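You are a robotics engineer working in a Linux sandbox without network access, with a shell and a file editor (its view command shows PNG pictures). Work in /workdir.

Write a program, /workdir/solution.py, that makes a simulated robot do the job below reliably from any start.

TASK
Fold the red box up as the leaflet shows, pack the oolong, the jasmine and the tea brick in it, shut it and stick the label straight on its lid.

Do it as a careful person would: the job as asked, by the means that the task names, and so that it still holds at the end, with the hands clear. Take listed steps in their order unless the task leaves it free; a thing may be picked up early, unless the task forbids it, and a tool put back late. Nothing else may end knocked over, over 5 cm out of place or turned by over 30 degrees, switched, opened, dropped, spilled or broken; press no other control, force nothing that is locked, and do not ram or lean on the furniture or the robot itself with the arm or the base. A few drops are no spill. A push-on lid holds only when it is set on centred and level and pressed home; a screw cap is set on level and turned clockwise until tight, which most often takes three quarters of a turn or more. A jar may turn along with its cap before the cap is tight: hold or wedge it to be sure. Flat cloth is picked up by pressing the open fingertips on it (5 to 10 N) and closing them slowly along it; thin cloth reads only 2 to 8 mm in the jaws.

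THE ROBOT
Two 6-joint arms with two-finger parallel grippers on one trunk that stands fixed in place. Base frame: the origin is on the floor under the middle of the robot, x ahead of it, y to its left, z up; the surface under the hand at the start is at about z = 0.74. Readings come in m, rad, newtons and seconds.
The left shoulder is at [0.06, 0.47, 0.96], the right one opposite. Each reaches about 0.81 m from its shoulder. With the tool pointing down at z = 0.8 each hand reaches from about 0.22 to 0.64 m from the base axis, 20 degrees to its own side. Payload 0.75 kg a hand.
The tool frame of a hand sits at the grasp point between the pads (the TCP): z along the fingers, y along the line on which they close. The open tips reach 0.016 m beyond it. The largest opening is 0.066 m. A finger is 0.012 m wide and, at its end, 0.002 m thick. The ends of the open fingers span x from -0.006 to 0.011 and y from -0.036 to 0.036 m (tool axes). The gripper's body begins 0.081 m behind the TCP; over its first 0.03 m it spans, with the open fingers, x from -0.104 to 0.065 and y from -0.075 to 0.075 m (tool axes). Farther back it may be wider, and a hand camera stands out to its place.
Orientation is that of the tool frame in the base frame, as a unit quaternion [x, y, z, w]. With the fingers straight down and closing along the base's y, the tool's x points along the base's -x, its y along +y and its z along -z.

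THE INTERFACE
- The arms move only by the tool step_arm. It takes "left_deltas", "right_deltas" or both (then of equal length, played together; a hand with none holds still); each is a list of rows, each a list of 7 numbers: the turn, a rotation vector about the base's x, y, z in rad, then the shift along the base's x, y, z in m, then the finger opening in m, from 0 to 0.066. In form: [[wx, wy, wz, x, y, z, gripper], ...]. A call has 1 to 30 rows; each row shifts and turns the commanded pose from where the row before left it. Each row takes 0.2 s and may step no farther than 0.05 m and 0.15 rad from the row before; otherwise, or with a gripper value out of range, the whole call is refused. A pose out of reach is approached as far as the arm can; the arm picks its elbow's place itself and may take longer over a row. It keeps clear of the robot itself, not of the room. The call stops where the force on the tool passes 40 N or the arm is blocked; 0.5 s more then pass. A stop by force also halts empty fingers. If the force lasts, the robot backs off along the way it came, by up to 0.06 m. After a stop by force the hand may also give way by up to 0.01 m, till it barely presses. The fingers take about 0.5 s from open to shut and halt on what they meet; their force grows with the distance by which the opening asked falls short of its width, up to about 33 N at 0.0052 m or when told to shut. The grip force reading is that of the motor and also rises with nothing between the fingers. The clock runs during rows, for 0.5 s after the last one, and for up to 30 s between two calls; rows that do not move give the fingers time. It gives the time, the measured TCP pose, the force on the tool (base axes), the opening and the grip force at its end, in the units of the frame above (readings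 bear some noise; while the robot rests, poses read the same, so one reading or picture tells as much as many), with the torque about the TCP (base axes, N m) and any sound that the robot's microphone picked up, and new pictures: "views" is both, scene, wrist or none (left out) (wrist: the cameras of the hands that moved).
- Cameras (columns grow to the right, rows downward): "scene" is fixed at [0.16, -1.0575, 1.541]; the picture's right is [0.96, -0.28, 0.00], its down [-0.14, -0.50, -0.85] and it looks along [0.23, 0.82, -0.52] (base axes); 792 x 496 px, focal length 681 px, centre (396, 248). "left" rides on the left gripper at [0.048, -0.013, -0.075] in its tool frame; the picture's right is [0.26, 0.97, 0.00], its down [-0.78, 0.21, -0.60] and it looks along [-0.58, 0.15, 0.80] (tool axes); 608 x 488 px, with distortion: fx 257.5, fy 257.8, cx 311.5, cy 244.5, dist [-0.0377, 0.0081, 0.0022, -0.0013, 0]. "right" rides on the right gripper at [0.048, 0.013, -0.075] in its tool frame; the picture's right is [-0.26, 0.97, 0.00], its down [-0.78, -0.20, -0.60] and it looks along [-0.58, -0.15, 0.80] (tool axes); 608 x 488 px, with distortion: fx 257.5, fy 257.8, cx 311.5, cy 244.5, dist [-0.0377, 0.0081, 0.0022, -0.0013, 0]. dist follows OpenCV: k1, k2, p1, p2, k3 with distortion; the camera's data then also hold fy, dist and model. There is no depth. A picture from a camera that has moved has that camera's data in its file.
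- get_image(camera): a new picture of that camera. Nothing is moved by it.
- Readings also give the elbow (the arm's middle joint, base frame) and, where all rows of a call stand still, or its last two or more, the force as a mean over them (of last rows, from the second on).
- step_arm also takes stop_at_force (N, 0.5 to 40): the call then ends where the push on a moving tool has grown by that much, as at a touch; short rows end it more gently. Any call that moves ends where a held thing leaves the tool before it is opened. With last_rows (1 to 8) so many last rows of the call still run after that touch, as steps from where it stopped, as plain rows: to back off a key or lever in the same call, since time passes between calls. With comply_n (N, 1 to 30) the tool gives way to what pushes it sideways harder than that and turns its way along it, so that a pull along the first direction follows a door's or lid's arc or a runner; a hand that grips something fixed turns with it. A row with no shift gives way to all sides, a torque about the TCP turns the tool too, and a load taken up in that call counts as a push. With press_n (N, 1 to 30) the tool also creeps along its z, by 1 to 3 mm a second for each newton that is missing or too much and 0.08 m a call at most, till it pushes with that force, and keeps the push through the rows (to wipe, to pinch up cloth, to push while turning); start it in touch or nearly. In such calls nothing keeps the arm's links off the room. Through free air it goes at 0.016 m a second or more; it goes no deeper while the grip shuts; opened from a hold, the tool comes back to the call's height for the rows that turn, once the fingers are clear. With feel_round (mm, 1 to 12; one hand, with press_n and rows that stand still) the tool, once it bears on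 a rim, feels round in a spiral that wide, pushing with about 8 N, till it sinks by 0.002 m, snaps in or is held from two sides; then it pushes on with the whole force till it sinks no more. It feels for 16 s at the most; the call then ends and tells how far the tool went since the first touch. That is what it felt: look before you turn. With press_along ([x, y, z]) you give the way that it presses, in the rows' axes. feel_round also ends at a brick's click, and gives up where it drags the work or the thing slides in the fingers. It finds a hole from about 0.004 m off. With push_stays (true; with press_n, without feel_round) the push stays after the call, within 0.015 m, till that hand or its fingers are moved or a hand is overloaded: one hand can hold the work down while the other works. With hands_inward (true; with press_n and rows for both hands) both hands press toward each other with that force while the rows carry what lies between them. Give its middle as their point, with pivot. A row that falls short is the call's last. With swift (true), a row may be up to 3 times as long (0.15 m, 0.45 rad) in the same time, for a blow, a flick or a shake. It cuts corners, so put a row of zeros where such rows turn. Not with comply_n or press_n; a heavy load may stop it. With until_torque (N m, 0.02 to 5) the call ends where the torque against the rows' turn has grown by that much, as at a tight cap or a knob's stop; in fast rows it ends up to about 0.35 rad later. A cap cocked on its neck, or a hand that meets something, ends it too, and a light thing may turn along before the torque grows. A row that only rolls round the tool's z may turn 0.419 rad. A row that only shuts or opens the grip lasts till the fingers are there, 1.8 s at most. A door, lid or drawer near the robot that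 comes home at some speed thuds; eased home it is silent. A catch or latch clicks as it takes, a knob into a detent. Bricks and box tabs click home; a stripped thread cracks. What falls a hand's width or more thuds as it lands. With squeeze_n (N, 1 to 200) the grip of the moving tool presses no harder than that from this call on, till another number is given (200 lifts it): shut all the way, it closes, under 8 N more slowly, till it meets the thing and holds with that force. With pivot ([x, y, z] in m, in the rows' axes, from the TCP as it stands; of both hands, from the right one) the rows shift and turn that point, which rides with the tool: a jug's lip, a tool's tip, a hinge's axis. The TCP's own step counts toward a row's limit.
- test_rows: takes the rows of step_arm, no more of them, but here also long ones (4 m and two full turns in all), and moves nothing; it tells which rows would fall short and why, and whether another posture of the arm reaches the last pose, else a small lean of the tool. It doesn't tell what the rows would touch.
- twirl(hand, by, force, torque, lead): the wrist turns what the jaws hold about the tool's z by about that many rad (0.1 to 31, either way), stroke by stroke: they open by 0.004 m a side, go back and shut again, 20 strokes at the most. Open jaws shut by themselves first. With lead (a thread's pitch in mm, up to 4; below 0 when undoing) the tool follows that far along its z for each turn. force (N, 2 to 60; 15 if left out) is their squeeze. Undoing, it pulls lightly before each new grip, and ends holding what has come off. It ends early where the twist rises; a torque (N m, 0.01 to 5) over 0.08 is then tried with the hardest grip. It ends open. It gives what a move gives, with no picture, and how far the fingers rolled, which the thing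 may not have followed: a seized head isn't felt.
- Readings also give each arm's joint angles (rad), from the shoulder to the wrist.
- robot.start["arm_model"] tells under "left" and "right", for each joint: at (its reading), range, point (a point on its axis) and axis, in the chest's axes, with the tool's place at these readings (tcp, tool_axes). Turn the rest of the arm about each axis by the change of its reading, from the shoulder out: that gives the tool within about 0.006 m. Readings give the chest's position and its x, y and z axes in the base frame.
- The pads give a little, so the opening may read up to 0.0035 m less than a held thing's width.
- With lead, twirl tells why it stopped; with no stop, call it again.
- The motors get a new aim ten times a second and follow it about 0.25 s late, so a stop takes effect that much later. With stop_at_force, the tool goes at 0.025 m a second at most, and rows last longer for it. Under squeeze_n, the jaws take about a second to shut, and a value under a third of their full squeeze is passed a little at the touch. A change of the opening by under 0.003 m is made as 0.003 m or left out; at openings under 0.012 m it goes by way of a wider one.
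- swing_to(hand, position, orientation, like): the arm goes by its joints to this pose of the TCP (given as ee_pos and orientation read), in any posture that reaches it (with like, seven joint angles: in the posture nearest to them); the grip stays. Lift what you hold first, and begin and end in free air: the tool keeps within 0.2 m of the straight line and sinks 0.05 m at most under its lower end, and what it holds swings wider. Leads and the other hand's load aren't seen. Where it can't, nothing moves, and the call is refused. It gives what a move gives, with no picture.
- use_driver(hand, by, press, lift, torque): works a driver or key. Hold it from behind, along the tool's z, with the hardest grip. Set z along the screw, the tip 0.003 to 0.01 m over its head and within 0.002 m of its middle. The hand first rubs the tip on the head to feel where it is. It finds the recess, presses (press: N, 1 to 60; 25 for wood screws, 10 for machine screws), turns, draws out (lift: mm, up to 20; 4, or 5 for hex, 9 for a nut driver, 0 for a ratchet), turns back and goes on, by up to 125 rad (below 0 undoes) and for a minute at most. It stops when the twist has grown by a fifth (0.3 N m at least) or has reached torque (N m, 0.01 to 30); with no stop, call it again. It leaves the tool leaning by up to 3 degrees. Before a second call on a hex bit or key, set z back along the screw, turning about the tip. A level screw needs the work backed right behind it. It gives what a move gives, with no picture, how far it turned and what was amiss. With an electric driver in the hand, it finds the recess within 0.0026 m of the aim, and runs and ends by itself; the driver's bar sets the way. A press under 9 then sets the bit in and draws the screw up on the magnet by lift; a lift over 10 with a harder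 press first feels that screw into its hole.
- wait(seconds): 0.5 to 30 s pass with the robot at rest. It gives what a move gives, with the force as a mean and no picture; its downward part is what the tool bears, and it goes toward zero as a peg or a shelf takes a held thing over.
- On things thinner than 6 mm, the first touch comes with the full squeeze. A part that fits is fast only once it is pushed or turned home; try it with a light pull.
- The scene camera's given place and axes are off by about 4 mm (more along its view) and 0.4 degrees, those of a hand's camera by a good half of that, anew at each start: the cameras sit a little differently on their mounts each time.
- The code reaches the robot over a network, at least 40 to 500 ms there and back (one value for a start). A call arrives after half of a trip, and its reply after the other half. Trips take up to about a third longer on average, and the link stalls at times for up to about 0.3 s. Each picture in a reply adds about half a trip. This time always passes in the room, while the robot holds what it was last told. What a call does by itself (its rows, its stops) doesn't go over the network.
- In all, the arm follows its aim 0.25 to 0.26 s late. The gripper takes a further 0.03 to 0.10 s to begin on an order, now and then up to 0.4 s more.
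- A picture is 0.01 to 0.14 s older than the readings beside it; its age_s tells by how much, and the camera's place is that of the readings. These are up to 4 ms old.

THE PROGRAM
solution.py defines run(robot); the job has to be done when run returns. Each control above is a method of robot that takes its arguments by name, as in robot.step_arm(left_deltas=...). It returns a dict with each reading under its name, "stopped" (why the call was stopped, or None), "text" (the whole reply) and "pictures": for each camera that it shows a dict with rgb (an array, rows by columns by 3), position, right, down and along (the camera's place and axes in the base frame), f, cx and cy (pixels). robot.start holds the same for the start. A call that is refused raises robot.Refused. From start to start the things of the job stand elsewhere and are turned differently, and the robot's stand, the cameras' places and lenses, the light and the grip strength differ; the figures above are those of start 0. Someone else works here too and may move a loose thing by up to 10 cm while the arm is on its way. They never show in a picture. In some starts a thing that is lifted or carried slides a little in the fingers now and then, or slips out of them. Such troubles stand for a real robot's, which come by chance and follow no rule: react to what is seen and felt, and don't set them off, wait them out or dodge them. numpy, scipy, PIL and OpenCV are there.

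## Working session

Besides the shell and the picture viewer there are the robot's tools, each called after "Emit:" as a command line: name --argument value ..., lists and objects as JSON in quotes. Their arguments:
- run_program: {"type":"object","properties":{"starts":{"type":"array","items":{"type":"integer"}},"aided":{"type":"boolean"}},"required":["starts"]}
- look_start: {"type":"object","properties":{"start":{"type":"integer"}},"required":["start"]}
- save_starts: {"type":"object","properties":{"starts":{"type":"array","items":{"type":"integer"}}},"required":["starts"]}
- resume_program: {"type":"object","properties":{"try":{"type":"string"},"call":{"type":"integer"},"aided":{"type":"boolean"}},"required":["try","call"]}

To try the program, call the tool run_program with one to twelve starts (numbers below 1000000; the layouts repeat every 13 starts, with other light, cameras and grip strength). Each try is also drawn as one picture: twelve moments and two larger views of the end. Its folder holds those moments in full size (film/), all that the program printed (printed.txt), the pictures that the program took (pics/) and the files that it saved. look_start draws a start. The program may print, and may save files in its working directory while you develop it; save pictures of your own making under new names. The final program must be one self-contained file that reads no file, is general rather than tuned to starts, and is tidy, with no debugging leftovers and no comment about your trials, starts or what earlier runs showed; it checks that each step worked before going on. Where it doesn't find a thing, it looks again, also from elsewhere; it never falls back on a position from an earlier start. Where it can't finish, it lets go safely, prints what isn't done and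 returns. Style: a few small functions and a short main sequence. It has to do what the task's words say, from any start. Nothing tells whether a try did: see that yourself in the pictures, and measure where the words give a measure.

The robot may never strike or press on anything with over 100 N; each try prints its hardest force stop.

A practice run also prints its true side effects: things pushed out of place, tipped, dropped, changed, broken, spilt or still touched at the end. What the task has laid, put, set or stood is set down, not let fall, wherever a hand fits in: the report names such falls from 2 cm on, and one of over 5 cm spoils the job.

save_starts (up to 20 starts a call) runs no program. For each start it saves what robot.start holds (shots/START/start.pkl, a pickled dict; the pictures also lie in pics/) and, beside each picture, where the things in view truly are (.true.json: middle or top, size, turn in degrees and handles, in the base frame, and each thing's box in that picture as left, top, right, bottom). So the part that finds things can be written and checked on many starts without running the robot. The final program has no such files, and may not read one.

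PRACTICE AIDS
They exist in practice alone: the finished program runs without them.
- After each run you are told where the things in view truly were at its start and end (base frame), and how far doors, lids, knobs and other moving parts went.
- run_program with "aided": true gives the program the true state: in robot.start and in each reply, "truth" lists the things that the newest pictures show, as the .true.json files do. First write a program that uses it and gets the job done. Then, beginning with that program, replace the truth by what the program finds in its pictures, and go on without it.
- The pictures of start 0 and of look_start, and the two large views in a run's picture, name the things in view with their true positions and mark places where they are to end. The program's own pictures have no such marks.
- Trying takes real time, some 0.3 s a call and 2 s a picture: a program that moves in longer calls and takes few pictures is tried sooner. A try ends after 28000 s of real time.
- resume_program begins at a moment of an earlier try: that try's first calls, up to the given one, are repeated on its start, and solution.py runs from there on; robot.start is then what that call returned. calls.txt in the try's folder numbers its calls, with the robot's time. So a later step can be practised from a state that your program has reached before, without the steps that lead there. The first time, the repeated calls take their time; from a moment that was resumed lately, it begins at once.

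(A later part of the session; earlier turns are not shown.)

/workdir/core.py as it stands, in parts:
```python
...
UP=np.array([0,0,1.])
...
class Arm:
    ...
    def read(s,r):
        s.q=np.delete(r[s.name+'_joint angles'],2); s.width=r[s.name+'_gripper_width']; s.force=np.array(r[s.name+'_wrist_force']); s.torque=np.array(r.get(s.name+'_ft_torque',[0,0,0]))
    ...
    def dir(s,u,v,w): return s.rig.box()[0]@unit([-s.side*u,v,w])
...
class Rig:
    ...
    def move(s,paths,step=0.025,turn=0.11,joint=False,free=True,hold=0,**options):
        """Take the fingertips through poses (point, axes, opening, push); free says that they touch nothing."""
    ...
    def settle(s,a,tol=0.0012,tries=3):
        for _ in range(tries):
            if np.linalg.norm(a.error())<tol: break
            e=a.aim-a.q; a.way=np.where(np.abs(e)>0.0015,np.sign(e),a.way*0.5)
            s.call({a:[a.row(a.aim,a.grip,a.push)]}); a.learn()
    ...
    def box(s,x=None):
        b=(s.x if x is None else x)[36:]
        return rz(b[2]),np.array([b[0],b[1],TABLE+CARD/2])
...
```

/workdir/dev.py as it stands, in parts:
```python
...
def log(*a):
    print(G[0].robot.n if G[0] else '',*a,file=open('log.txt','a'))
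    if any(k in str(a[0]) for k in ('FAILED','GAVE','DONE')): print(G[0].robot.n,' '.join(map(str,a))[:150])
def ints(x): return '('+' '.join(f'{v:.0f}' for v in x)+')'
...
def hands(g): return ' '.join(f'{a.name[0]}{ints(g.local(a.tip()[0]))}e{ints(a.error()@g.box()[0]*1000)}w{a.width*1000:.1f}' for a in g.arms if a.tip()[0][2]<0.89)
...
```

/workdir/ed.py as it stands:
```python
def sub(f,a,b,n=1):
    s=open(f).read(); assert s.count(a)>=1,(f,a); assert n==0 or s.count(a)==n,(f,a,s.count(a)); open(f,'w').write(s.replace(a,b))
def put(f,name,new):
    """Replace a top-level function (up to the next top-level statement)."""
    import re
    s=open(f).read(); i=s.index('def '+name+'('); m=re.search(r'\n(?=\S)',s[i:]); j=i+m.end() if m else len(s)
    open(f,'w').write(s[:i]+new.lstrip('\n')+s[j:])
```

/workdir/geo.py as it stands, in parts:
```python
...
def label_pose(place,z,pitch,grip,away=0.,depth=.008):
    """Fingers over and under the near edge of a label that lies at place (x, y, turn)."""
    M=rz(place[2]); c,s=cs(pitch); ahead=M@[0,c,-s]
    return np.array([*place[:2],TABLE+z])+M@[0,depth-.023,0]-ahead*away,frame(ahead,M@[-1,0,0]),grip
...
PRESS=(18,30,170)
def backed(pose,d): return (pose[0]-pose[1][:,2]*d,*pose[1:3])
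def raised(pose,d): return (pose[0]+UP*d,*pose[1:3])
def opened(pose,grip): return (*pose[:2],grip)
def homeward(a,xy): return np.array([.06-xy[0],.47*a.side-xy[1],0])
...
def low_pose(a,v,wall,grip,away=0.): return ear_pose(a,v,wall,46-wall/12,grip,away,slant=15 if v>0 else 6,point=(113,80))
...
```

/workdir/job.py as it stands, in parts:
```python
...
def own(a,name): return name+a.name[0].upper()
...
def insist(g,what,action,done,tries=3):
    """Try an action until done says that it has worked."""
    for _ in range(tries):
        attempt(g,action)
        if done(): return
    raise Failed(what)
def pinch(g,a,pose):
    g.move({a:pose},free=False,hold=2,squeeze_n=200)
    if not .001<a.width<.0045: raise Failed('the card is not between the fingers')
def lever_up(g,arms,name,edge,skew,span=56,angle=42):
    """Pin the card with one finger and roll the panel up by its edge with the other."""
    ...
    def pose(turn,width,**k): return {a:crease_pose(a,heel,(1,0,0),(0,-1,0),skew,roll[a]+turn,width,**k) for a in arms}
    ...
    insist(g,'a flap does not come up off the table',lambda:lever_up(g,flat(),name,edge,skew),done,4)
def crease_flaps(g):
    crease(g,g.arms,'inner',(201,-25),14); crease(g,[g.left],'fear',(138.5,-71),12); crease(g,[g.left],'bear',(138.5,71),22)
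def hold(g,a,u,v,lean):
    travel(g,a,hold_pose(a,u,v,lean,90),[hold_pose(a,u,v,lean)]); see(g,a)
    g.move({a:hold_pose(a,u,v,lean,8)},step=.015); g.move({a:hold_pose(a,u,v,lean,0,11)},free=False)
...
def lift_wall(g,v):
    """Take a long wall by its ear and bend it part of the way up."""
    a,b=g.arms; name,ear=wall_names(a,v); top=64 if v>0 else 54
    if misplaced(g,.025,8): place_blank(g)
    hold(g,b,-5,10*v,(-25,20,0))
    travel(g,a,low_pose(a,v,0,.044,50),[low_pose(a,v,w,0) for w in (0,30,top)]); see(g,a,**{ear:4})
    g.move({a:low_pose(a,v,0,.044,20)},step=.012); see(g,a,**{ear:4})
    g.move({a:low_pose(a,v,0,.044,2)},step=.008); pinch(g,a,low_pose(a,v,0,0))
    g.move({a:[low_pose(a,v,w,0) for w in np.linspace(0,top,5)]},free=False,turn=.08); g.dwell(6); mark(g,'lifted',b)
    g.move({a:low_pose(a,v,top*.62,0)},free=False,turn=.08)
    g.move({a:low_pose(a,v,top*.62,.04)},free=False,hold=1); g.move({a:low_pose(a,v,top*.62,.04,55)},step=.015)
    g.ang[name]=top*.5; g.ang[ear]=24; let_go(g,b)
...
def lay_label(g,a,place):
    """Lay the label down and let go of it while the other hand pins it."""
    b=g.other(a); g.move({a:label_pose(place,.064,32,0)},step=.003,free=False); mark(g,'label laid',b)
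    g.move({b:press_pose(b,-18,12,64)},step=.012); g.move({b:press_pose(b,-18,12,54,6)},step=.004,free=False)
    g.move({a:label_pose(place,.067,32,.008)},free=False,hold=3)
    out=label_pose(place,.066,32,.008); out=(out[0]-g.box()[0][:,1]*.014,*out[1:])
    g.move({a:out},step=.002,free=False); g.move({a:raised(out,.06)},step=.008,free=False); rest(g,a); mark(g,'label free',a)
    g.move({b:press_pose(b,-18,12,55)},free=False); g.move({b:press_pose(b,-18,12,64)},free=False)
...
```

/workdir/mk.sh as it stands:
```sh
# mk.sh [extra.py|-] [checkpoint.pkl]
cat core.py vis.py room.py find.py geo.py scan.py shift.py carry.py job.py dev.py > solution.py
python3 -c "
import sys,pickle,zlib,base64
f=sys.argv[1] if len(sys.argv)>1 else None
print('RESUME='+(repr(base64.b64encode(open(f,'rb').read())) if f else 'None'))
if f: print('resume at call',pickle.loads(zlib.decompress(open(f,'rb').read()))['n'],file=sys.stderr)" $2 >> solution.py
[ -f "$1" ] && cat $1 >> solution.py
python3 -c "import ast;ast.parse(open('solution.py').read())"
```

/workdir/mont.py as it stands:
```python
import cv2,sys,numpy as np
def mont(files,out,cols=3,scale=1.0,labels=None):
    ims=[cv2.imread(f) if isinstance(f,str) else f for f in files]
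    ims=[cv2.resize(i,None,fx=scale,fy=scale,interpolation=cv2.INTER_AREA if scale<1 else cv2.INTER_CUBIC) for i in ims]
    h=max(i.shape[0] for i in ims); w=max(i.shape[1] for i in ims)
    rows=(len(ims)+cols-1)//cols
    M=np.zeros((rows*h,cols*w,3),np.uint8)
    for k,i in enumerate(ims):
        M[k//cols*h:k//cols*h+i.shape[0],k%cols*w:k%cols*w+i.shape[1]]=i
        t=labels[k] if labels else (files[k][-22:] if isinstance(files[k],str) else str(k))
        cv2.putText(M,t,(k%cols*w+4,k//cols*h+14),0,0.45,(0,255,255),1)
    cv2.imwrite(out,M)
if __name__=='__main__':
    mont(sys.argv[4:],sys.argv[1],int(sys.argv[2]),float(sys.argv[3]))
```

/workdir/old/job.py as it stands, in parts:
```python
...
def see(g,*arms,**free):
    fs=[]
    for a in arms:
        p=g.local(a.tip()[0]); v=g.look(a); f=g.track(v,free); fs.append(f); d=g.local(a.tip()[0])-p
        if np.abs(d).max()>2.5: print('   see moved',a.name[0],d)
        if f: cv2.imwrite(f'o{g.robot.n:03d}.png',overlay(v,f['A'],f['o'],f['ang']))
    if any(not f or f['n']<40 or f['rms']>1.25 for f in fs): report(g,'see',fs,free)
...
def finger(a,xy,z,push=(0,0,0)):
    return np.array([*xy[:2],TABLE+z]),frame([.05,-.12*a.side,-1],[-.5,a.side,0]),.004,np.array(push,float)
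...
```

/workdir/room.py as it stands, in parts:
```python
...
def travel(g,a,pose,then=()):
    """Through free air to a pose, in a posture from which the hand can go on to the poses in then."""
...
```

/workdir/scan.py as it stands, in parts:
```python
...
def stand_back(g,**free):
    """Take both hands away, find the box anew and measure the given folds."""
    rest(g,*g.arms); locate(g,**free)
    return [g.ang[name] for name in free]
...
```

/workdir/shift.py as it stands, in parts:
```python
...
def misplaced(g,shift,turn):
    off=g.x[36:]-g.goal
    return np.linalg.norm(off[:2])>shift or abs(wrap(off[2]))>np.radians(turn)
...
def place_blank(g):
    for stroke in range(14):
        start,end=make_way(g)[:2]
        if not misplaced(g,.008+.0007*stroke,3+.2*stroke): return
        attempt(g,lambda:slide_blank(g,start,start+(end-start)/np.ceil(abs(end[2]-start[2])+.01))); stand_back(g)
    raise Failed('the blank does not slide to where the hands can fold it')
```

Emit:
run_program --starts '[26,27,29,30,31,32]' --aided true

```text
start 26: the program ran to its end; ended at 349 s after 228 calls; force stops 1, the hardest at 40 N; side effects: none; picture: runs/085_start26/film.png
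truly, at the start (base frame, m): red box middle [0.391, -0.052, 0.741], turned -78.0 degrees; oolong middle [0.426, 0.23, 0.758], turned -20.0 degrees; red box inside top [0.395, -0.051, 0.743], turned -78.0 degrees; jasmine middle [0.458, 0.33, 0.758], turned -70.0 degrees; tea brick middle [0.56, 0.278, 0.751], turned -103.0 degrees; label middle [0.614, -0.353, 0.815], turned -59.0 degrees; red box left inner wall middle [0.353, 0.12, 0.741], turned to 0.0 degrees (shut 90.0, open 0.0); red box left wall top middle [0.359, 0.093, 0.741], turned to -0.0 degrees (shut 90.0, open 0.0); red box front wall middle [0.316, -0.068, 0.741], turned to 0.0 degrees (shut 90.0, open 0.0); red box right front ear middle [0.341, -0.178, 0.741], turned to -0.0 degrees (shut 90.0, open 0.0); red box left back ear middle [0.441, 0.074, 0.741], turned to 0.0 degrees (shut 90.0, open 0.0); red box left outer wall middle [0.365, 0.064, 0.741], turned to -0.0 degrees (shut 90.0, open 0.0); red box right outer wall middle [0.417, -0.168, 0.741], turned to -0.0 degrees (shut 90.0, open 0.0); red box right wall top middle [0.423, -0.196, 0.741], turned to -0.0 degrees (shut 90.0, open 0.0); red box left lid wing middle [0.519, 0.079, 0.741], turned to 0.0 degrees (shut 90.0, open 0.0); red box right inner wall middle [0.429, -0.224, 0.741], turned to 0.0 degrees (shut 90.0, open 0.0)
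truly, at the end (base frame, m): red box middle [0.375, 0.023, 0.741], turned -93.0 degrees; oolong middle [0.422, 0.449, 0.758], turned -17.0 degrees; red box inside top [0.379, 0.022, 0.743], turned -93.0 degrees; jasmine middle [0.53, 0.399, 0.758], turned -75.0 degrees; tea brick middle [0.552, 0.509, 0.751], turned -88.0 degrees; label middle [0.614, -0.353, 0.815], turned -59.0 degrees; red box right inner wall middle [0.366, -0.151, 0.751], turned to 21.2 degrees (shut 90.0, open 0.0); red box left inner wall middle [0.384, 0.197, 0.751], turned to 19.6 degrees (shut 90.0, open 0.0); red box right front ear middle [0.294, -0.086, 0.742], turned to 0.3 degrees (shut 90.0, open 0.0); red box right wall top middle [0.367, -0.125, 0.742], turned to 0.4 degrees (shut 90.0, open 0.0); red box left wall top middle [0.383, 0.17, 0.742], turned to 0.8 degrees (shut 90.0, open 0.0); red box right outer wall middle [0.369, -0.096, 0.742], turned to 0.2 degrees (shut 90.0, open 0.0); red box left front ear middle [0.305, 0.138, 0.745], turned to 9.4 degrees (shut 90.0, open 0.0); red box left outer wall middle [0.381, 0.141, 0.742], turned to 0.7 degrees (shut 90.0, open 0.0); red box left back ear middle [0.456, 0.129, 0.75], turned to 23.3 degrees (shut 90.0, open 0.0); red box right back ear middle [0.445, -0.093, 0.742], turned to 0.4 degrees (shut 90.0, open 0.0)
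truly, parts that move: red box left inner wall turns from 90 (shut) to 0 (open) degrees: 0 at the start, 0 to 39.8 on the way, 19.6 at the end; red box left wall top turns from 90 (shut) to 0 (open) degrees: -0 at the start, -0 to 6.9 on the way, 0.8 at the end; red box front wall turns from 90 (shut) to 0 (open) degrees: 0 at the start, 0 to 0.3 on the way, 0 at the end; red box right front ear turns from 90 (shut) to 0 (open) degrees: -0 at the start, -0 to 0.3 on the way, 0.3 at the end; red box left back ear turns from 90 (shut) to 0 (open) degrees: 0 at the start, 0 to 44.8 on the way, 23.3 at the end; red box left outer wall turns from 90 (shut) to 0 (open) degrees: -0 at the start, -0.3 to 0.9 on the way, 0.7 at the end; red box right outer wall turns from 90 (shut) to 0 (open) degrees: -0 at the start, -0.3 to 0.2 on the way, 0.2 at the end; red box right wall top turns from 90 (shut) to 0 (open) degrees: -0 at the start, -0 to 4.6 on the way, 0.4 at the end
175 FAILED in move from lift_wall : stopped in row 3 (right hand): the force on the tool passed its limit at 40 N (the reading l(-117 -81 18)e(0 0 0)w44.0
196 FAILED in pinch : the card is not between the fingers l(-106 -81 16)e(0 -1 -2)w0.0 r(-3 -12 7)e(2 -3 2)w4.6
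216 FAILED in pinch : the card is not between the fingers l(-106 -80 16)e(0 -0 -2)w0.0 r(-4 -13 6)e(3 -4 1)w3.3
225 GAVE UP Failed('the front wall does not come up') ['raise_walls:1020', 'insist:952']

start 27: the program ran to its end; ended at 1144 s after 742 calls; force stops 0; side effects: none; picture: runs/085_start27/film.png
truly, at the start (base frame, m): red box middle [0.383, 0.007, 0.741], turned -121.0 degrees; oolong middle [0.57, 0.262, 0.758], turned 23.0 degrees; red box inside top [0.386, 0.005, 0.743], turned -121.0 degrees; jasmine middle [0.295, 0.227, 0.758], turned -103.0 degrees; tea brick middle [0.479, 0.314, 0.751], turned -87.0 degrees; label middle [0.41, -0.326, 0.815], turned -105.0 degrees; red box right back ear middle [0.389, -0.128, 0.741], turned to 0.0 degrees (shut 90.0, open 0.0); red box right lid wing middle [0.462, -0.158, 0.741], turned to 0.0 degrees (shut 90.0, open 0.0); red box right outer wall middle [0.321, -0.095, 0.741], turned to -0.0 degrees (shut 90.0, open 0.0); red box right wall top middle [0.306, -0.12, 0.741], turned to -0.0 degrees (shut 90.0, open 0.0); red box back wall middle [0.449, -0.033, 0.741], turned to -0.0 degrees (shut 90.0, open 0.0); red box right inner wall middle [0.291, -0.144, 0.741], turned to 0.0 degrees (shut 90.0, open 0.0); red box lid middle [0.513, -0.072, 0.741], turned to -0.0 degrees (shut 90.0, open 0.0); red box right front ear middle [0.26, -0.05, 0.741], turned to -0.0 degrees (shut 90.0, open 0.0); red box tuck flap middle [0.574, -0.109, 0.741], turned to -0.0 degrees (shut 90.0, open 0.0); red box front wall middle [0.317, 0.047, 0.741], turned to 0.0 degrees (shut 90.0, open 0.0)
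truly, at the end (base frame, m): red box middle [0.331, -0.157, 0.741], turned -51.0 degrees; oolong middle [0.365, 0.33, 0.758], turned 8.0 degrees; red box inside top [0.334, -0.154, 0.743], turned -51.0 degrees; jasmine middle [0.316, 0.478, 0.758], turned -108.0 degrees; tea brick middle [0.544, 0.408, 0.751], turned -89.0 degrees; red box tuck flap middle [0.368, -0.127, 0.914], turned to -0.6 degrees (shut 90.0, open 0.0); red box lid middle [0.369, -0.126, 0.842], turned to 1.1 degrees (shut 90.0, open 0.0); red box left lid wing middle [0.306, -0.048, 0.843], turned to 1.5 degrees (shut 90.0, open 0.0); red box left wall top middle [0.274, -0.087, 0.792], turned to 92.9 degrees (shut 90.0, open 0.0); red box left inner wall middle [0.277, -0.09, 0.767], turned to 86.2 degrees (shut 90.0, open 0.0); red box left outer wall middle [0.272, -0.084, 0.767], turned to 89.5 degrees (shut 90.0, open 0.0); red box left front ear middle [0.252, -0.106, 0.766], turned to 89.4 degrees (shut 90.0, open 0.0); red box right lid wing middle [0.433, -0.203, 0.843], turned to -1.4 degrees (shut 90.0, open 0.0); red box back wall middle [0.371, -0.124, 0.767], turned to 90.8 degrees (shut 90.0, open 0.0); red box front wall middle [0.292, -0.189, 0.767], turned to 90.2 degrees (shut 90.0, open 0.0); red box right inner wall middle [0.403, -0.245, 0.802], turned to 36.4 degrees (shut 90.0, open 0.0)
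truly, parts that move: red box right back ear turns from 90 (shut) to 0 (open) degrees: 0 at the start, -12.1 to 144.6 on the way, 85.4 at the end; red box right lid wing turns from 90 (shut) to 0 (open) degrees: 0 at the start, -3.4 to 0.3 on the way, -1.4 at the end; red box right outer wall turns from 90 (shut) to 0 (open) degrees: -0 at the start, -0.3 to 90.5 on the way, 42.5 at the end; red box right wall top turns from 90 (shut) to 0 (open) degrees: -0 at the start, -0 to 96.7 on the way, 52.1 at the end; red box back wall turns from 90 (shut) to 0 (open) degrees: -0 at the start, -0 to 142.9 on the way, 90.8 at the end; red box right inner wall turns from 90 (shut) to 0 (open) degrees: 0 at the start, 0 to 73.1 on the way, 36.4 at the end; red box lid turns from 90 (shut) to 0 (open) degrees: -0 at the start, -0 to 8.1 on the way, 1.1 at the end; red box right front ear turns from 90 (shut) to 0 (open) degrees: -0 at the start, -9.7 to 152.5 on the way, 89 at the end
739 GAVE UP Failed('the oolong does not go into the box') ['pack_tea:937', 'pack:935']

start 29: the program ran to its end; ended at 374 s after 214 calls; force stops 1, the hardest at 40 N; side effects: none; picture: runs/085_start29/film.png
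truly, at the start (base frame, m): red box middle [0.354, 0.047, 0.741], turned -114.0 degrees; oolong middle [0.264, 0.317, 0.758], turned 71.0 degrees; red box inside top [0.358, 0.045, 0.743], turned -114.0 degrees; jasmine middle [0.382, 0.312, 0.758], turned 47.0 degrees; tea brick middle [0.524, 0.263, 0.751], turned 8.0 degrees; label middle [0.46, -0.384, 0.815], turned -61.0 degrees; red box right outer wall middle [0.307, -0.062, 0.741], turned to -0.0 degrees (shut 90.0, open 0.0); red box right wall top middle [0.295, -0.089, 0.741], turned to -0.0 degrees (shut 90.0, open 0.0); red box right front ear middle [0.24, -0.026, 0.741], turned to -0.0 degrees (shut 90.0, open 0.0); red box left inner wall middle [0.425, 0.208, 0.741], turned to 0.0 degrees (shut 90.0, open 0.0); red box right inner wall middle [0.284, -0.114, 0.741], turned to 0.0 degrees (shut 90.0, open 0.0); red box right back ear middle [0.379, -0.086, 0.741], turned to 0.0 degrees (shut 90.0, open 0.0); red box left wall top middle [0.414, 0.182, 0.741], turned to -0.0 degrees (shut 90.0, open 0.0); red box front wall middle [0.284, 0.078, 0.741], turned to 0.0 degrees (shut 90.0, open 0.0); red box left outer wall middle [0.402, 0.156, 0.741], turned to -0.0 degrees (shut 90.0, open 0.0); red box left front ear middle [0.33, 0.18, 0.741], turned to -0.0 degrees (shut 90.0, open 0.0)
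truly, at the end (base frame, m): red box middle [0.365, 0.017, 0.742], turned -94.0 degrees; oolong middle [0.317, 0.461, 0.758], turned 66.0 degrees; red box inside top [0.369, 0.017, 0.743], turned -94.0 degrees; jasmine middle [0.431, 0.448, 0.758], turned 42.0 degrees; tea brick middle [0.536, 0.377, 0.751], turned 60.0 degrees; label middle [0.46, -0.384, 0.815], turned -61.0 degrees; red box right inner wall middle [0.352, -0.157, 0.751], turned to 21.7 degrees (shut 90.0, open 0.0); red box left inner wall middle [0.378, 0.19, 0.751], turned to 20.3 degrees (shut 90.0, open 0.0); red box right wall top middle [0.354, -0.131, 0.742], turned to 0.7 degrees (shut 90.0, open 0.0); red box right front ear middle [0.281, -0.09, 0.742], turned to 0.3 degrees (shut 90.0, open 0.0); red box left wall top middle [0.376, 0.164, 0.742], turned to 0.5 degrees (shut 90.0, open 0.0); red box right outer wall middle [0.356, -0.102, 0.742], turned to 0.0 degrees (shut 90.0, open 0.0); red box left front ear middle [0.298, 0.134, 0.746], turned to 10.9 degrees (shut 90.0, open 0.0); red box left outer wall middle [0.374, 0.135, 0.742], turned to 0.5 degrees (shut 90.0, open 0.0); red box left back ear middle [0.448, 0.121, 0.75], turned to 22.7 degrees (shut 90.0, open 0.0); red box right back ear middle [0.432, -0.101, 0.742], turned to 0.2 degrees (shut 90.0, open 0.0)
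truly, parts that move: red box right outer wall turns from 90 (shut) to 0 (open) degrees: -0 at the start, -0.3 to 0.1 on the way, 0 at the end; red box right wall top turns from 90 (shut) to 0 (open) degrees: -0 at the start, -0 to 5.2 on the way, 0.7 at the end; red box right front ear turns from 90 (shut) to 0 (open) degrees: -0 at the start, -0 to 0.3 on the way, 0.3 at the end; red box left inner wall turns from 90 (shut) to 0 (open) degrees: 0 at the start, 0 to 40.5 on the way, 20.3 at the end; red box right inner wall turns from 90 (shut) to 0 (open) degrees: 0 at the start, 0 to 42.9 on the way, 21.7 at the end; red box right back ear turns from 90 (shut) to 0 (open) degrees: 0 at the start, -0.1 to 0.2 on the way, 0.2 at the end; red box left wall top turns from 90 (shut) to 0 (open) degrees: -0 at the start, -0 to 6 on the way, 0.5 at the end; red box front wall turns from 90 (shut) to 0 (open) degrees: 0 at the start, 0 to 0.3 on the way, 0.3 at the end
161 FAILED in move from lift_wall : stopped in row 3 (right hand): the force on the tool passed its limit at 40 N (the reading l(-119 -77 18)e(0 0 0)w45.0
181 FAILED in pinch : the card is not between the fingers l(-116 -82 28)e(-10 -2 10)w0.0 r(-1 -12 7)e(3 -3 2)w4.7
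202 FAILED in pinch : the card is not between the fingers l(-114 -81 27)e(-8 -1 9)w0.0 r(-1 -12 5)e(4 -2 0)w4.0
211 GAVE UP Failed('the front wall does not come up') ['raise_walls:1020', 'insist:952']

start 30: the program ran to its end; ended at 1246 s after 680 calls; force stops 1, the hardest at 40 N; side effects: none; picture: runs/085_start30/film.png
truly, at the start (base frame, m): red box middle [0.365, 0.028, 0.741], turned -94.0 degrees; oolong middle [0.645, 0.185, 0.758], turned -96.0 degrees; red box inside top [0.369, 0.027, 0.743], turned -94.0 degrees; jasmine middle [0.603, 0.337, 0.758], turned -38.0 degrees; tea brick middle [0.442, 0.259, 0.751], turned 72.0 degrees; label middle [0.486, -0.348, 0.815], turned -104.0 degrees; red box left inner wall middle [0.378, 0.203, 0.741], turned to 0.0 degrees (shut 90.0, open 0.0); red box left wall top middle [0.376, 0.175, 0.741], turned to -0.0 degrees (shut 90.0, open 0.0); red box left outer wall middle [0.374, 0.146, 0.741], turned to -0.0 degrees (shut 90.0, open 0.0); red box right wall top middle [0.353, -0.12, 0.741], turned to 0.0 degrees (shut 90.0, open 0.0); red box right outer wall middle [0.355, -0.091, 0.741], turned to -0.0 degrees (shut 90.0, open 0.0); red box right inner wall middle [0.351, -0.148, 0.741], turned to 0.0 degrees (shut 90.0, open 0.0); red box left front ear middle [0.298, 0.145, 0.741], turned to -0.0 degrees (shut 90.0, open 0.0); red box right front ear middle [0.28, -0.078, 0.741], turned to -0.0 degrees (shut 90.0, open 0.0); red box left back ear middle [0.449, 0.134, 0.741], turned to 0.0 degrees (shut 90.0, open 0.0); red box right back ear middle [0.431, -0.09, 0.741], turned to 0.0 degrees (shut 90.0, open 0.0)
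truly, at the end (base frame, m): red box middle [0.359, -0.063, 0.741], turned -84.0 degrees; oolong middle [0.423, 0.449, 0.758], turned -51.0 degrees; red box inside top [0.363, -0.062, 0.743], turned -84.0 degrees; jasmine middle [0.603, 0.337, 0.758], turned -38.0 degrees; tea brick middle [0.522, 0.423, 0.751], turned 58.0 degrees; label middle [0.486, -0.348, 0.815], turned -104.0 degrees; red box tuck flap middle [0.409, -0.058, 0.914], turned to -0.0 degrees (shut 90.0, open 0.0); red box right lid wing middle [0.419, -0.158, 0.843], turned to -0.5 degrees (shut 90.0, open 0.0); red box right wall top middle [0.368, -0.152, 0.793], turned to 82.4 degrees (shut 90.0, open 0.0); red box lid middle [0.409, -0.058, 0.842], turned to 0.1 degrees (shut 90.0, open 0.0); red box right front ear middle [0.338, -0.155, 0.766], turned to 89.4 degrees (shut 90.0, open 0.0); red box right inner wall middle [0.367, -0.149, 0.769], turned to 96.7 degrees (shut 90.0, open 0.0); red box right outer wall middle [0.368, -0.156, 0.767], turned to 89.5 degrees (shut 90.0, open 0.0); red box front wall middle [0.307, -0.068, 0.767], turned to 88.3 degrees (shut 90.0, open 0.0); red box right back ear middle [0.396, -0.15, 0.765], turned to 89.4 degrees (shut 90.0, open 0.0); red box left lid wing middle [0.4, 0.042, 0.843], turned to 0.1 degrees (shut 90.0, open 0.0)
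truly, parts that move: red box left inner wall turns from 90 (shut) to 0 (open) degrees: 0 at the start, 0 to 135.1 on the way, 74.8 at the end; red box left wall top turns from 90 (shut) to 0 (open) degrees: -0 at the start, -0 to 83.2 on the way, 47.4 at the end; red box left outer wall turns from 90 (shut) to 0 (open) degrees: -0 at the start, -0.3 to 90.6 on the way, 50.9 at the end; red box right wall top turns from 90 (shut) to 0 (open) degrees: 0 at the start, -0.8 to 95.8 on the way, 82.4 at the end; red box right outer wall turns from 90 (shut) to 0 (open) degrees: -0 at the start, -0.3 to 90.7 on the way, 89.5 at the end; red box right inner wall turns from 90 (shut) to 0 (open) degrees: 0 at the start, 0 to 137.1 on the way, 96.7 at the end; red box left front ear turns from 90 (shut) to 0 (open) degrees: -0 at the start, -23.3 to 148.6 on the way, 89.9 at the end; red box right front ear turns from 90 (shut) to 0 (open) degrees: -0 at the start, -9.4 to 161.2 on the way, 89.4 at the end
412 FAILED in move from latch_side : stopped in row 15 (left hand): the force on the tool passed its limit at 40 N (the reading l(52 -10 52)e(0 0 0)w5.5 r
677 GAVE UP Failed('the left wall does not latch') ['fold_sides:1107', 'insist:952']

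start 31: the program ran to its end; ended at 1440 s after 860 calls; force stops 1, the hardest at 40 N; side effects: none; picture: runs/085_start31/film.png
truly, at the start (base frame, m): red box middle [0.554, -0.016, 0.741], turned 90.0 degrees; oolong middle [0.499, 0.287, 0.758], turned -98.0 degrees; red box inside top [0.55, -0.016, 0.743], turned 90.0 degrees; jasmine middle [0.47, 0.379, 0.758], turned -46.0 degrees; tea brick middle [0.354, 0.27, 0.751], turned 40.0 degrees; label middle [0.411, -0.364, 0.815], turned -83.0 degrees; red box tuck flap middle [0.33, -0.015, 0.741], turned to -0.0 degrees (shut 90.0, open 0.0); red box left lid wing middle [0.401, -0.116, 0.741], turned to 0.0 degrees (shut 90.0, open 0.0); red box lid middle [0.402, -0.016, 0.741], turned to -0.0 degrees (shut 90.0, open 0.0); red box right lid wing middle [0.401, 0.085, 0.741], turned to 0.0 degrees (shut 90.0, open 0.0); red box back wall middle [0.477, -0.016, 0.741], turned to -0.0 degrees (shut 90.0, open 0.0); red box left back ear middle [0.478, -0.128, 0.741], turned to 0.0 degrees (shut 90.0, open 0.0); red box right back ear middle [0.479, 0.096, 0.741], turned to 0.0 degrees (shut 90.0, open 0.0); red box left outer wall middle [0.554, -0.135, 0.741], turned to -0.0 degrees (shut 90.0, open 0.0); red box left wall top middle [0.554, -0.164, 0.741], turned to -0.0 degrees (shut 90.0, open 0.0); red box left inner wall middle [0.554, -0.192, 0.741], turned to 0.0 degrees (shut 90.0, open 0.0)
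truly, at the end (base frame, m): label middle [0.37, 0.01, 0.792], turned -103.0 degrees; red box right wall top middle [0.353, -0.058, 0.793], turned to 90.0 degrees (shut 90.0, open 0.0); red box left wall top middle [0.394, 0.118, 0.792], turned to 92.0 degrees (shut 90.0, open 0.0); red box right outer wall middle [0.352, -0.061, 0.767], turned to 89.4 degrees (shut 90.0, open 0.0); red box left outer wall middle [0.394, 0.121, 0.767], turned to 89.4 degrees (shut 90.0, open 0.0); red box right lid wing middle [0.356, -0.05, 0.772], turned to 91.3 degrees (shut 90.0, open 0.0); red box left lid wing middle [0.392, 0.107, 0.772], turned to 98.7 degrees (shut 90.0, open 0.0); red box right inner wall middle [0.354, -0.054, 0.768], turned to 89.2 degrees (shut 90.0, open 0.0); red box left inner wall middle [0.393, 0.114, 0.768], turned to 87.2 degrees (shut 90.0, open 0.0); red box lid middle [0.374, 0.03, 0.79], turned to 91.4 degrees (shut 90.0, open 0.0); red box front wall middle [0.323, 0.041, 0.767], turned to 89.3 degrees (shut 90.0, open 0.0); red box tuck flap middle [0.326, 0.041, 0.766], turned to 88.1 degrees (shut 90.0, open 0.0); red box back wall middle [0.423, 0.018, 0.767], turned to 91.2 degrees (shut 90.0, open 0.0); label feeder middle [0.471, -0.357, 0.777], turned -83.0 degrees
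truly, parts that move: red box tuck flap turns from 90 (shut) to 0 (open) degrees: -0 at the start, -0 to 150.5 on the way, 88.1 at the end; red box left lid wing turns from 90 (shut) to 0 (open) degrees: 0 at the start, 0 to 166.3 on the way, 98.7 at the end; red box lid turns from 90 (shut) to 0 (open) degrees: -0 at the start, -1.2 to 91.5 on the way, 91.4 at the end; red box right lid wing turns from 90 (shut) to 0 (open) degrees: 0 at the start, -2.3 to 156.1 on the way, 91.3 at the end; red box back wall turns from 90 (shut) to 0 (open) degrees: -0 at the start, -0.2 to 142.8 on the way, 91.2 at the end; red box left back ear turns from 90 (shut) to 0 (open) degrees: 0 at the start, -24.7 to 150.2 on the way, 89.4 at the end; red box right back ear turns from 90 (shut) to 0 (open) degrees: 0 at the start, -1.2 to 143.2 on the way, 89.4 at the end; red box left outer wall turns from 90 (shut) to 0 (open) degrees: -0 at the start, -0.3 to 90.6 on the way, 89.4 at the end
434 FAILED in see : the box has moved l(-47 50 87)e(-2 -2 -1)w1.8 r(193 -8 87)e(1 -1 -0)w44.2
579 FAILED in move from latch_side : stopped in row 6 (right hand): the force on the tool passed its limit at 40 N (the reading l(-82 -15 34)e(0 0 0)w45.0
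687 FAILED in travel : it found no way there; nothing moved l(-160 20 139)e(1 0 0)w0.0 r(70 50 85)e(2 -1 -3)w1.8
857 DONE

start 32: the program ran to its end; ended at 1192 s after 616 calls; force stops 0; side effects: none; picture: runs/085_start32/film.png
truly, at the start (base frame, m): red box middle [0.486, 0.125, 0.741], turned 113.0 degrees; oolong middle [0.626, 0.215, 0.758], turned -151.0 degrees; red box inside top [0.483, 0.124, 0.743], turned 113.0 degrees; jasmine middle [0.415, 0.274, 0.761], turned -95.0 degrees; tea brick middle [0.704, 0.207, 0.751], turned -73.0 degrees; label middle [0.545, -0.382, 0.815], turned -57.0 degrees; red box right back ear middle [0.373, 0.2, 0.741], turned to 0.0 degrees (shut 90.0, open 0.0); red box left lid wing middle [0.384, -0.026, 0.741], turned to 0.0 degrees (shut 90.0, open 0.0); red box right lid wing middle [0.306, 0.159, 0.741], turned to 0.0 degrees (shut 90.0, open 0.0); red box right wall top middle [0.429, 0.262, 0.741], turned to 0.0 degrees (shut 90.0, open 0.0); red box right outer wall middle [0.44, 0.235, 0.741], turned to -0.0 degrees (shut 90.0, open 0.0); red box tuck flap middle [0.279, 0.039, 0.741], turned to -0.0 degrees (shut 90.0, open 0.0); red box right inner wall middle [0.418, 0.288, 0.741], turned to 0.0 degrees (shut 90.0, open 0.0); red box lid middle [0.346, 0.067, 0.741], turned to -0.0 degrees (shut 90.0, open 0.0); red box back wall middle [0.415, 0.096, 0.741], turned to -0.0 degrees (shut 90.0, open 0.0); red box right front ear middle [0.513, 0.258, 0.741], turned to -0.0 degrees (shut 90.0, open 0.0)
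truly, at the end (base frame, m): red box middle [0.395, 0.036, 0.741], turned -95.0 degrees; oolong middle [0.386, -0.01, 0.761], turned 110.0 degrees; red box inside top [0.399, 0.035, 0.743], turned -95.0 degrees; jasmine middle [0.421, 0.023, 0.761], turned 158.0 degrees; tea brick middle [0.725, 0.129, 0.751], turned -73.0 degrees; label middle [0.545, -0.382, 0.815], turned -57.0 degrees; red box left wall top middle [0.406, 0.159, 0.784], turned to 58.1 degrees (shut 90.0, open 0.0); red box left inner wall middle [0.404, 0.138, 0.802], turned to 34.5 degrees (shut 90.0, open 0.0); red box left lid wing middle [0.456, 0.131, 0.843], turned to 0.3 degrees (shut 90.0, open 0.0); red box left outer wall middle [0.405, 0.145, 0.761], turned to 50.9 degrees (shut 90.0, open 0.0); red box left front ear middle [0.374, 0.128, 0.766], turned to 89.2 degrees (shut 90.0, open 0.0); label feeder middle [0.596, -0.349, 0.777], turned -57.0 degrees; red box left back ear middle [0.432, 0.123, 0.766], turned to 87.9 degrees (shut 90.0, open 0.0); red box right lid wing middle [0.438, -0.069, 0.843], turned to -1.3 degrees (shut 90.0, open 0.0); red box right wall top middle [0.386, -0.054, 0.792], turned to 92.6 degrees (shut 90.0, open 0.0); red box tuck flap middle [0.447, 0.03, 0.914], turned to 0.4 degrees (shut 90.0, open 0.0)
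truly, parts that move: red box right back ear turns from 90 (shut) to 0 (open) degrees: 0 at the start, -1.2 to 153.1 on the way, 89.4 at the end; red box left lid wing turns from 90 (shut) to 0 (open) degrees: 0 at the start, 0 to 0.6 on the way, 0.3 at the end; red box right lid wing turns from 90 (shut) to 0 (open) degrees: 0 at the start, -1.5 to 0.5 on the way, -1.3 at the end; red box right wall top turns from 90 (shut) to 0 (open) degrees: 0 at the start, -0.6 to 95.5 on the way, 92.6 at the end; red box right outer wall turns from 90 (shut) to 0 (open) degrees: -0 at the start, -0.3 to 90.6 on the way, 89.4 at the end; red box tuck flap turns from 90 (shut) to 0 (open) degrees: -0 at the start, -0 to 0.8 on the way, 0.4 at the end; red box right inner wall turns from 90 (shut) to 0 (open) degrees: 0 at the start, 0 to 133.8 on the way, 86.6 at the end; red box lid turns from 90 (shut) to 0 (open) degrees: -0 at the start, -0.7 to 2 on the way, 0.1 at the end
613 FAILED in travel : the left hand cannot make the move from [725. 125. 832.] 
613 GAVE UP Failed('the left hand cannot make the move from [725. 125. 832.]') ['fetch:910', 'hover:792', 'travel:464', 'posture:109']
```

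```bash
cd /workdir; for k in 26 29; do sed -n '/STEP 2/,$p' runs/085_start$k/log.txt | cut -c1-190; done; python3 mont.py v/a.png 3 0.62 $(ls runs/085_start26/m01*levered*.jpg | tail -4) $(ls runs/085_start26/o01[78]*.jpg | head -0)
```

```text
99 STEP 2 creasing the flaps
99  > lever_up inner 14
119  * levered innerL=40 innerR=43 topL=4 topR=2 box(366 37 -96) err(3 -0 -0) l(-166 -29 19)e(-2 -4 -2)w50.6 r(167 -27 22)e(3 -2 1)w50.2
126   fit 0.89 innerL=20/20 innerR=19/22 box(368 38 -96) err(3 -2 0)
126  > lever_up fear 12
139  * levered fearL=44 innerL=20 innerR=22 box(367 37 -96) err(3 0 0) l(-106 -74 19)e(-3 -3 -2)w47.5
146   fit 0.90 fearL=22/23 box(370 33 -96) err(2 -2 0)
146  > lever_up bear 22
158  * levered bearL=45 fearL=23 innerL=20 box(369 33 -96) err(1 -0 -0) l(-103 66 19)e(-2 -5 -3)w49.9
165   fit 0.90 bearL=17/24 box(371 28 -96) err(3 -3 0)
165 STEP 3 raising the long walls
165  > lift_wall -1
174   see 0.94 l fearL=24/16 box(371 28 -96) err(1 -4 0)
175 STOPPED stopped in row 3 (right hand): the force on the tool passed its limit at 40 N (the readings are from after the
175 FAILED in move from lift_wall : stopped in row 3 (right hand): the force on the tool passed its limit at 40 N (the reading l(-117 -81 18)e(0 0 0)w44.0 r(1 -8 6)e(0 0 0)w3.3
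175  > back_off left
177  > back_off right
185   fit 0.88 front=-1/nan fearL=19/11 box(374 23 -93) err(3 -3 -0)
185  > lift_wall -1
196 FAILED in pinch : the card is not between the fingers l(-106 -81 16)e(0 -1 -2)w0.0 r(-3 -12 7)e(2 -3 2)w4.6
196  > back_off left
198  > back_off right
205   fit 0.90 front=-1/nan fearL=9/10 box(375 23 -93) err(3 -4 0)
205  > lift_wall -1
216 FAILED in pinch : the card is not between the fingers l(-106 -80 16)e(0 -0 -2)w0.0 r(-4 -13 6)e(3 -4 1)w3.3
216  > back_off left
218  > back_off right
225   fit 0.90 front=-2/nan fearL=9/9 box(375 23 -93) err(3 -3 0)
225 GAVE UP Failed('the front wall does not come up') ['raise_walls:1020', 'insist:952']
228 END bearL=23 bearR=0 fearL=9 fearR=0 innerL=20 innerR=21 outerL=1 outerR=0 topL=1 topR=0 box(375 23 -93) err(3 -3 0)
228 END oolon(-428 25 18 76 0) jasmi(-384 135 18 18 0) tea b(-495 151 11 5 0) label(363 258 75 34 0)
83 STEP 2 creasing the flaps
83  > lever_up inner 14
102  * levered innerL=40 innerR=43 topL=4 topR=2 box(359 30 -95) err(3 -3 -0) l(-167 -30 18)e(-3 -5 -3)w51.2 r(169 -27 21)e(4 -2 -1)w51.2
109   fit 0.89 innerL=21/21 innerR=23/22 box(360 30 -95) err(1 -3 -0)
109  > lever_up fear 12
122  * levered fearL=45 innerL=20 innerR=22 box(360 27 -94) err(2 -1 -1) l(-102 -76 19)e(0 -5 -2)w49.3
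129   fit 0.89 fearL=17/24 box(363 26 -95) err(1 -4 -0)
129  > lever_up bear 22
143  * levered bearL=44 fearL=24 innerL=20 box(361 27 -96) err(2 -4 1) l(-106 66 19)e(-4 -5 -2)w49.3
151   fit 0.89 bearL=19/23 box(362 22 -96) err(2 -4 0)
151 STEP 3 raising the long walls
151  > lift_wall -1
161 STOPPED stopped in row 3 (right hand): the force on the tool passed its limit at 40 N (the readings are from after the
161 FAILED in move from lift_wall : stopped in row 3 (right hand): the force on the tool passed its limit at 40 N (the reading l(-119 -77 18)e(0 0 0)w45.0 r(1 -13 7)e(0 0 0)w5.0
161  > back_off left
163  > back_off right
170   fit 0.89 front=1/nan fearL=12/12 box(363 18 -94) err(1 -3 -1)
170  > lift_wall -1
181 FAILED in pinch : the card is not between the fingers l(-116 -82 28)e(-10 -2 10)w0.0 r(-1 -12 7)e(3 -3 2)w4.7
181  > back_off left
183  > back_off right
191   fit 0.89 front=-1/nan fearL=10/12 box(364 18 -94) err(2 -4 -0)
191  > lift_wall -1
202 FAILED in pinch : the card is not between the fingers l(-114 -81 27)e(-8 -1 9)w0.0 r(-1 -12 5)e(4 -2 0)w4.0
202  > back_off left
204  > back_off right
211   fit 0.89 front=-1/nan fearL=10/11 box(365 17 -94) err(1 -4 -0)
211 GAVE UP Failed('the front wall does not come up') ['raise_walls:1020', 'insist:952']
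214 END bearL=23 bearR=0 fearL=11 fearR=0 innerL=20 innerR=22 outerL=0 outerR=0 topL=0 topR=1 box(365 17 -94) err(1 -4 -0)
214 END oolon(-440 -79 18 160 0) jasmi(-435 36 18 136 0) tea b(-371 145 11 154 0) label(393 123 75 33 0)
```

```bash
cd /workdir && cat > /tmp/p.py <<'EOF'
exec(open('ed.py').read())
put('job.py','crease','''
CREASES={'inner':((201,-25),14),'fear':((138.5,-71),12),'bear':((138.5,71),22)}
def crease(g,arms,name):
    """Bend a flat panel so that it stands off the table far enough for a finger."""
    def flat(): return [a for a in arms if g.ang.get(own(a,name),0)<12]
    def done(): return min(stand_back(g,**{own(a,name):10 for a in arms}))>=12
    if flat(): insist(g,'a flap does not come up off the table',lambda:lever_up(g,flat(),name,*CREASES[name]),done,4)
''')
put('job.py','crease_flaps','''
def crease_flaps(g):
    crease(g,g.arms,'inner'); crease(g,[g.left],'fear'); crease(g,[g.left],'bear')
''')
sub('job.py',"""    if misplaced(g,.025,8): place_blank(g)
""","""    crease(g,[a],ear[:-1])
    if misplaced(g,.025,8): place_blank(g)
""")
sub('job.py',"""    travel(g,a,low_pose(a,v,0,.044,50),[low_pose(a,v,w,0) for w in (0,30,top)]); see(g,a,**{ear:4})
    g.move({a:low_pose(a,v,0,.044,20)},step=.012); see(g,a,**{ear:4})
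    g.move({a:low_pose(a,v,0,.044,2)},step=.008); pinch(g,a,low_pose(a,v,0,0))
""","""    def beside(out,up): return shifted(low_pose(a,v,0,.044),a.dir(1,0,0)*out+UP*up)
    travel(g,a,beside(.035,.04),[low_pose(a,v,w,0) for w in (0,30,top)]); see(g,a,**{ear:4})
    g.move({a:beside(.028,.012)},step=.012); see(g,a,**{ear:4})
    g.move({a:beside(.026,.002)},step=.008); g.settle(a); g.move({a:beside(.002,.001)},free=False,step=.008); pinch(g,a,low_pose(a,v,0,0))
""")
sub('geo.py',"""def backed(pose,d): return (pose[0]-pose[1][:,2]*d,*pose[1:3])
def raised(pose,d): return (pose[0]+UP*d,*pose[1:3])
""","""def shifted(pose,by): return (pose[0]+by,*pose[1:3])
def backed(pose,d): return shifted(pose,-pose[1][:,2]*d)
def raised(pose,d): return shifted(pose,UP*d)
""")
sub('job.py',"out=label_pose(place,.066,32,.008); out=(out[0]-g.box()[0][:,1]*.014,*out[1:])","out=shifted(label_pose(place,.066,32,.008),a.dir(0,-1,0)*.014)")
EOF
python3 /tmp/p.py; cat > e.py <<'EOF'
_call=Rig.call
def _c(s,rows,**k):
    r=_call(s,rows,**k); b=s.right
    log('    ',sys._getframe(1).f_code.co_name,[a.name[0] for a in rows],'F',ints(b.force),'T',np.round(b.torque*10),'q',ints(np.degrees(b.q)),hands(s))
    return r
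Rig.call=_c
@trial
def run(g,L,R): lift_wall(g,-1)
EOF
sh mk.sh e.py runs/085_start26/ck_3.pkl
```

```text
resume at call 165
```

Emit:
resume_program --try "runs/085_start26" --call 165 --aided true

```text
start 26: the program ran to its end; ended at 297 s after 23 calls; force stops 0; side effects: none; picture: runs/086_start26/film.png
truly, at the start (base frame, m): red box middle [0.391, -0.052, 0.741], turned -78.0 degrees; oolong middle [0.426, 0.23, 0.758], turned -20.0 degrees; red box inside top [0.395, -0.051, 0.743], turned -78.0 degrees; jasmine middle [0.458, 0.33, 0.758], turned -70.0 degrees; tea brick middle [0.56, 0.278, 0.751], turned -103.0 degrees; label middle [0.614, -0.353, 0.815], turned -59.0 degrees; red box left inner wall middle [0.353, 0.12, 0.741], turned to 0.0 degrees (shut 90.0, open 0.0); red box left wall top middle [0.359, 0.093, 0.741], turned to -0.0 degrees (shut 90.0, open 0.0); red box front wall middle [0.316, -0.068, 0.741], turned to 0.0 degrees (shut 90.0, open 0.0); red box right front ear middle [0.341, -0.178, 0.741], turned to -0.0 degrees (shut 90.0, open 0.0); red box left back ear middle [0.441, 0.074, 0.741], turned to 0.0 degrees (shut 90.0, open 0.0); red box left outer wall middle [0.365, 0.064, 0.741], turned to -0.0 degrees (shut 90.0, open 0.0); red box right outer wall middle [0.417, -0.168, 0.741], turned to -0.0 degrees (shut 90.0, open 0.0); red box right wall top middle [0.423, -0.196, 0.741], turned to -0.0 degrees (shut 90.0, open 0.0); red box left lid wing middle [0.519, 0.079, 0.741], turned to 0.0 degrees (shut 90.0, open 0.0); red box right inner wall middle [0.429, -0.224, 0.741], turned to 0.0 degrees (shut 90.0, open 0.0)
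truly, at the end (base frame, m): red box middle [0.371, 0.028, 0.741], turned -96.0 degrees; oolong middle [0.422, 0.449, 0.758], turned -17.0 degrees; red box inside top [0.375, 0.027, 0.743], turned -96.0 degrees; jasmine middle [0.53, 0.399, 0.758], turned -75.0 degrees; tea brick middle [0.552, 0.509, 0.751], turned -88.0 degrees; label middle [0.614, -0.353, 0.815], turned -59.0 degrees; red box left front ear middle [0.314, 0.144, 0.761], turned to 23.6 degrees (shut 90.0, open 0.0); red box left inner wall middle [0.388, 0.201, 0.751], turned to 19.7 degrees (shut 90.0, open 0.0); red box left wall top middle [0.386, 0.175, 0.742], turned to 1.1 degrees (shut 90.0, open 0.0); red box left outer wall middle [0.383, 0.146, 0.742], turned to 0.2 degrees (shut 90.0, open 0.0); red box left back ear middle [0.457, 0.13, 0.75], turned to 23.5 degrees (shut 90.0, open 0.0); red box front wall middle [0.298, 0.035, 0.754], turned to 28.9 degrees (shut 90.0, open 0.0); red box right inner wall middle [0.354, -0.145, 0.751], turned to 21.4 degrees (shut 90.0, open 0.0); red box right front ear middle [0.287, -0.077, 0.753], turned to 0.2 degrees (shut 90.0, open 0.0); red box right wall top middle [0.356, -0.119, 0.742], turned to 0.5 degrees (shut 90.0, open 0.0); red box right outer wall middle [0.359, -0.091, 0.742], turned to 0.0 degrees (shut 90.0, open 0.0)
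truly, parts that move: red box left inner wall turns from 90 (shut) to 0 (open) degrees: 0 at the start, 0 to 39.8 on the way, 19.7 at the end; red box left wall top turns from 90 (shut) to 0 (open) degrees: -0 at the start, -0 to 6.9 on the way, 1.1 at the end; red box front wall turns from 90 (shut) to 0 (open) degrees: 0 at the start, 0 to 53.5 on the way, 28.9 at the end; red box right front ear turns from 90 (shut) to 0 (open) degrees: -0 at the start, -0 to 0.2 on the way, 0.2 at the end; red box left back ear turns from 90 (shut) to 0 (open) degrees: 0 at the start, 0 to 44.8 on the way, 23.5 at the end; red box left outer wall turns from 90 (shut) to 0 (open) degrees: -0 at the start, -0.3 to 0.2 on the way, 0.2 at the end; red box right outer wall turns from 90 (shut) to 0 (open) degrees: -0 at the start, -0.3 to 0.1 on the way, 0 at the end; red box right wall top turns from 90 (shut) to 0 (open) degrees: -0 at the start, -0 to 4.6 on the way, 0.5 at the end
185 DONE
```

```bash
cd /workdir && cut -c1-190 runs/086_start26/log.txt
```

```text
165  > lift_wall -1
166      move ['r'] F (-5 -8 2) T [-2.  1.  0.] q (59 40 72 -1 46 2) r(-5 -9 97)e(0 1 2)w3.3
168      move ['r'] F (0 1 3) T [-2.  2.  0.] q (59 48 74 -2 37 2) r(-3 -8 12)e(2 2 -1)w3.3
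169      move ['r'] F (4 4 15) T [ 0. -1.  0.] q (59 49 74 -1 37 2) r(-2 -11 7)e(3 -1 2)w3.3
171      move ['l'] F (3 3 16) T [ 1. -1.  0.] q (59 49 74 -1 37 2) l(-141 -77 59)e(0 3 2)w44.0 r(-2 -11 7)e(3 -1 2)w3.3
173      move ['l'] F (2 2 17) T [ 1. -1.  0.] q (59 49 74 -1 37 2) l(-132 -81 30)e(2 -1 0)w44.0 r(-4 -9 7)e(3 -1 2)w3.3
175      move ['l'] F (1 2 17) T [ 0. -1.  0.] q (59 49 74 -1 37 2) l(-132 -81 19)e(-0 -1 -0)w44.0 r(-4 -9 7)e(3 -1 2)w3.3
176      move ['l'] F (0 -2 17) T [ 2. -2. -0.] q (59 49 74 -1 37 2) l(-108 -80 19)e(0 0 0)w44.0 r(-4 -9 7)e(3 -1 2)w3.3
177      move ['l'] F (1 -3 18) T [ 2. -1.  0.] q (59 49 74 -1 37 2) l(-108 -80 18)e(-2 0 -0)w1.8 r(-4 -9 7)e(3 -1 2)w3.3
178      move ['l'] F (0 -1 18) T [ 1. -1.  0.] q (59 49 74 -1 37 2) l(-111 -57 33)e(-3 -1 -1)w2.0 r(-3 -8 7)e(4 -0 2)w3.3
180  * lifted bearL=24 fearL=43 front=54 innerL=20 box(371 27 -96) err(0 -3 0) l(-111 -57 33)e(-3 -1 -1)w2.0 r(-3 -8 7)e(4 -0 2)w3.3
181      move ['l'] F (-1 -2 19) T [ 1. -1.  0.] q (59 49 74 -1 37 2) l(-109 -68 30)e(-2 -1 -1)w1.8 r(-3 -8 8)e(4 -0 3)w3.3
182      move ['l'] F (1 -2 19) T [ 0. -0.  0.] q (59 49 74 -1 37 2) l(-105 -68 30)e(2 -2 -0)w39.8 r(-3 -8 8)e(4 -0 3)w3.3
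183      move ['l'] F (1 -2 18) T [ 0. -0.  0.] q (59 49 74 -1 37 2) l(-147 -53 61)e(-0 -2 -4)w39.8 r(-3 -8 8)e(4 -0 3)w3.3
184      move ['r'] F (0 0 -6) T [ 2. -1.  0.] q (60 41 72 -1 47 2) l(-147 -53 61)e(-1 -2 -3)w39.8 r(-6 -11 90)e(1 -3 -5)w3.3
185      move ['r'] F (5 9 -1) T [ 1. -2.  0.] q (53 11 99 0 65 -17) l(-147 -53 62)e(-1 -3 -3)w39.8
185 DONE
188 END bearL=24 fearL=24 fearR=0 front=29 innerL=20 innerR=21 outerL=0 outerR=0 topL=1 topR=0 box(371 28 -96) err(0 -4 0)
188 END oolon(-424 7 18 79 0) jasmi(-386 119 18 21 0) tea b(-497 130 11 8 0) label(354 281 75 37 0)
```

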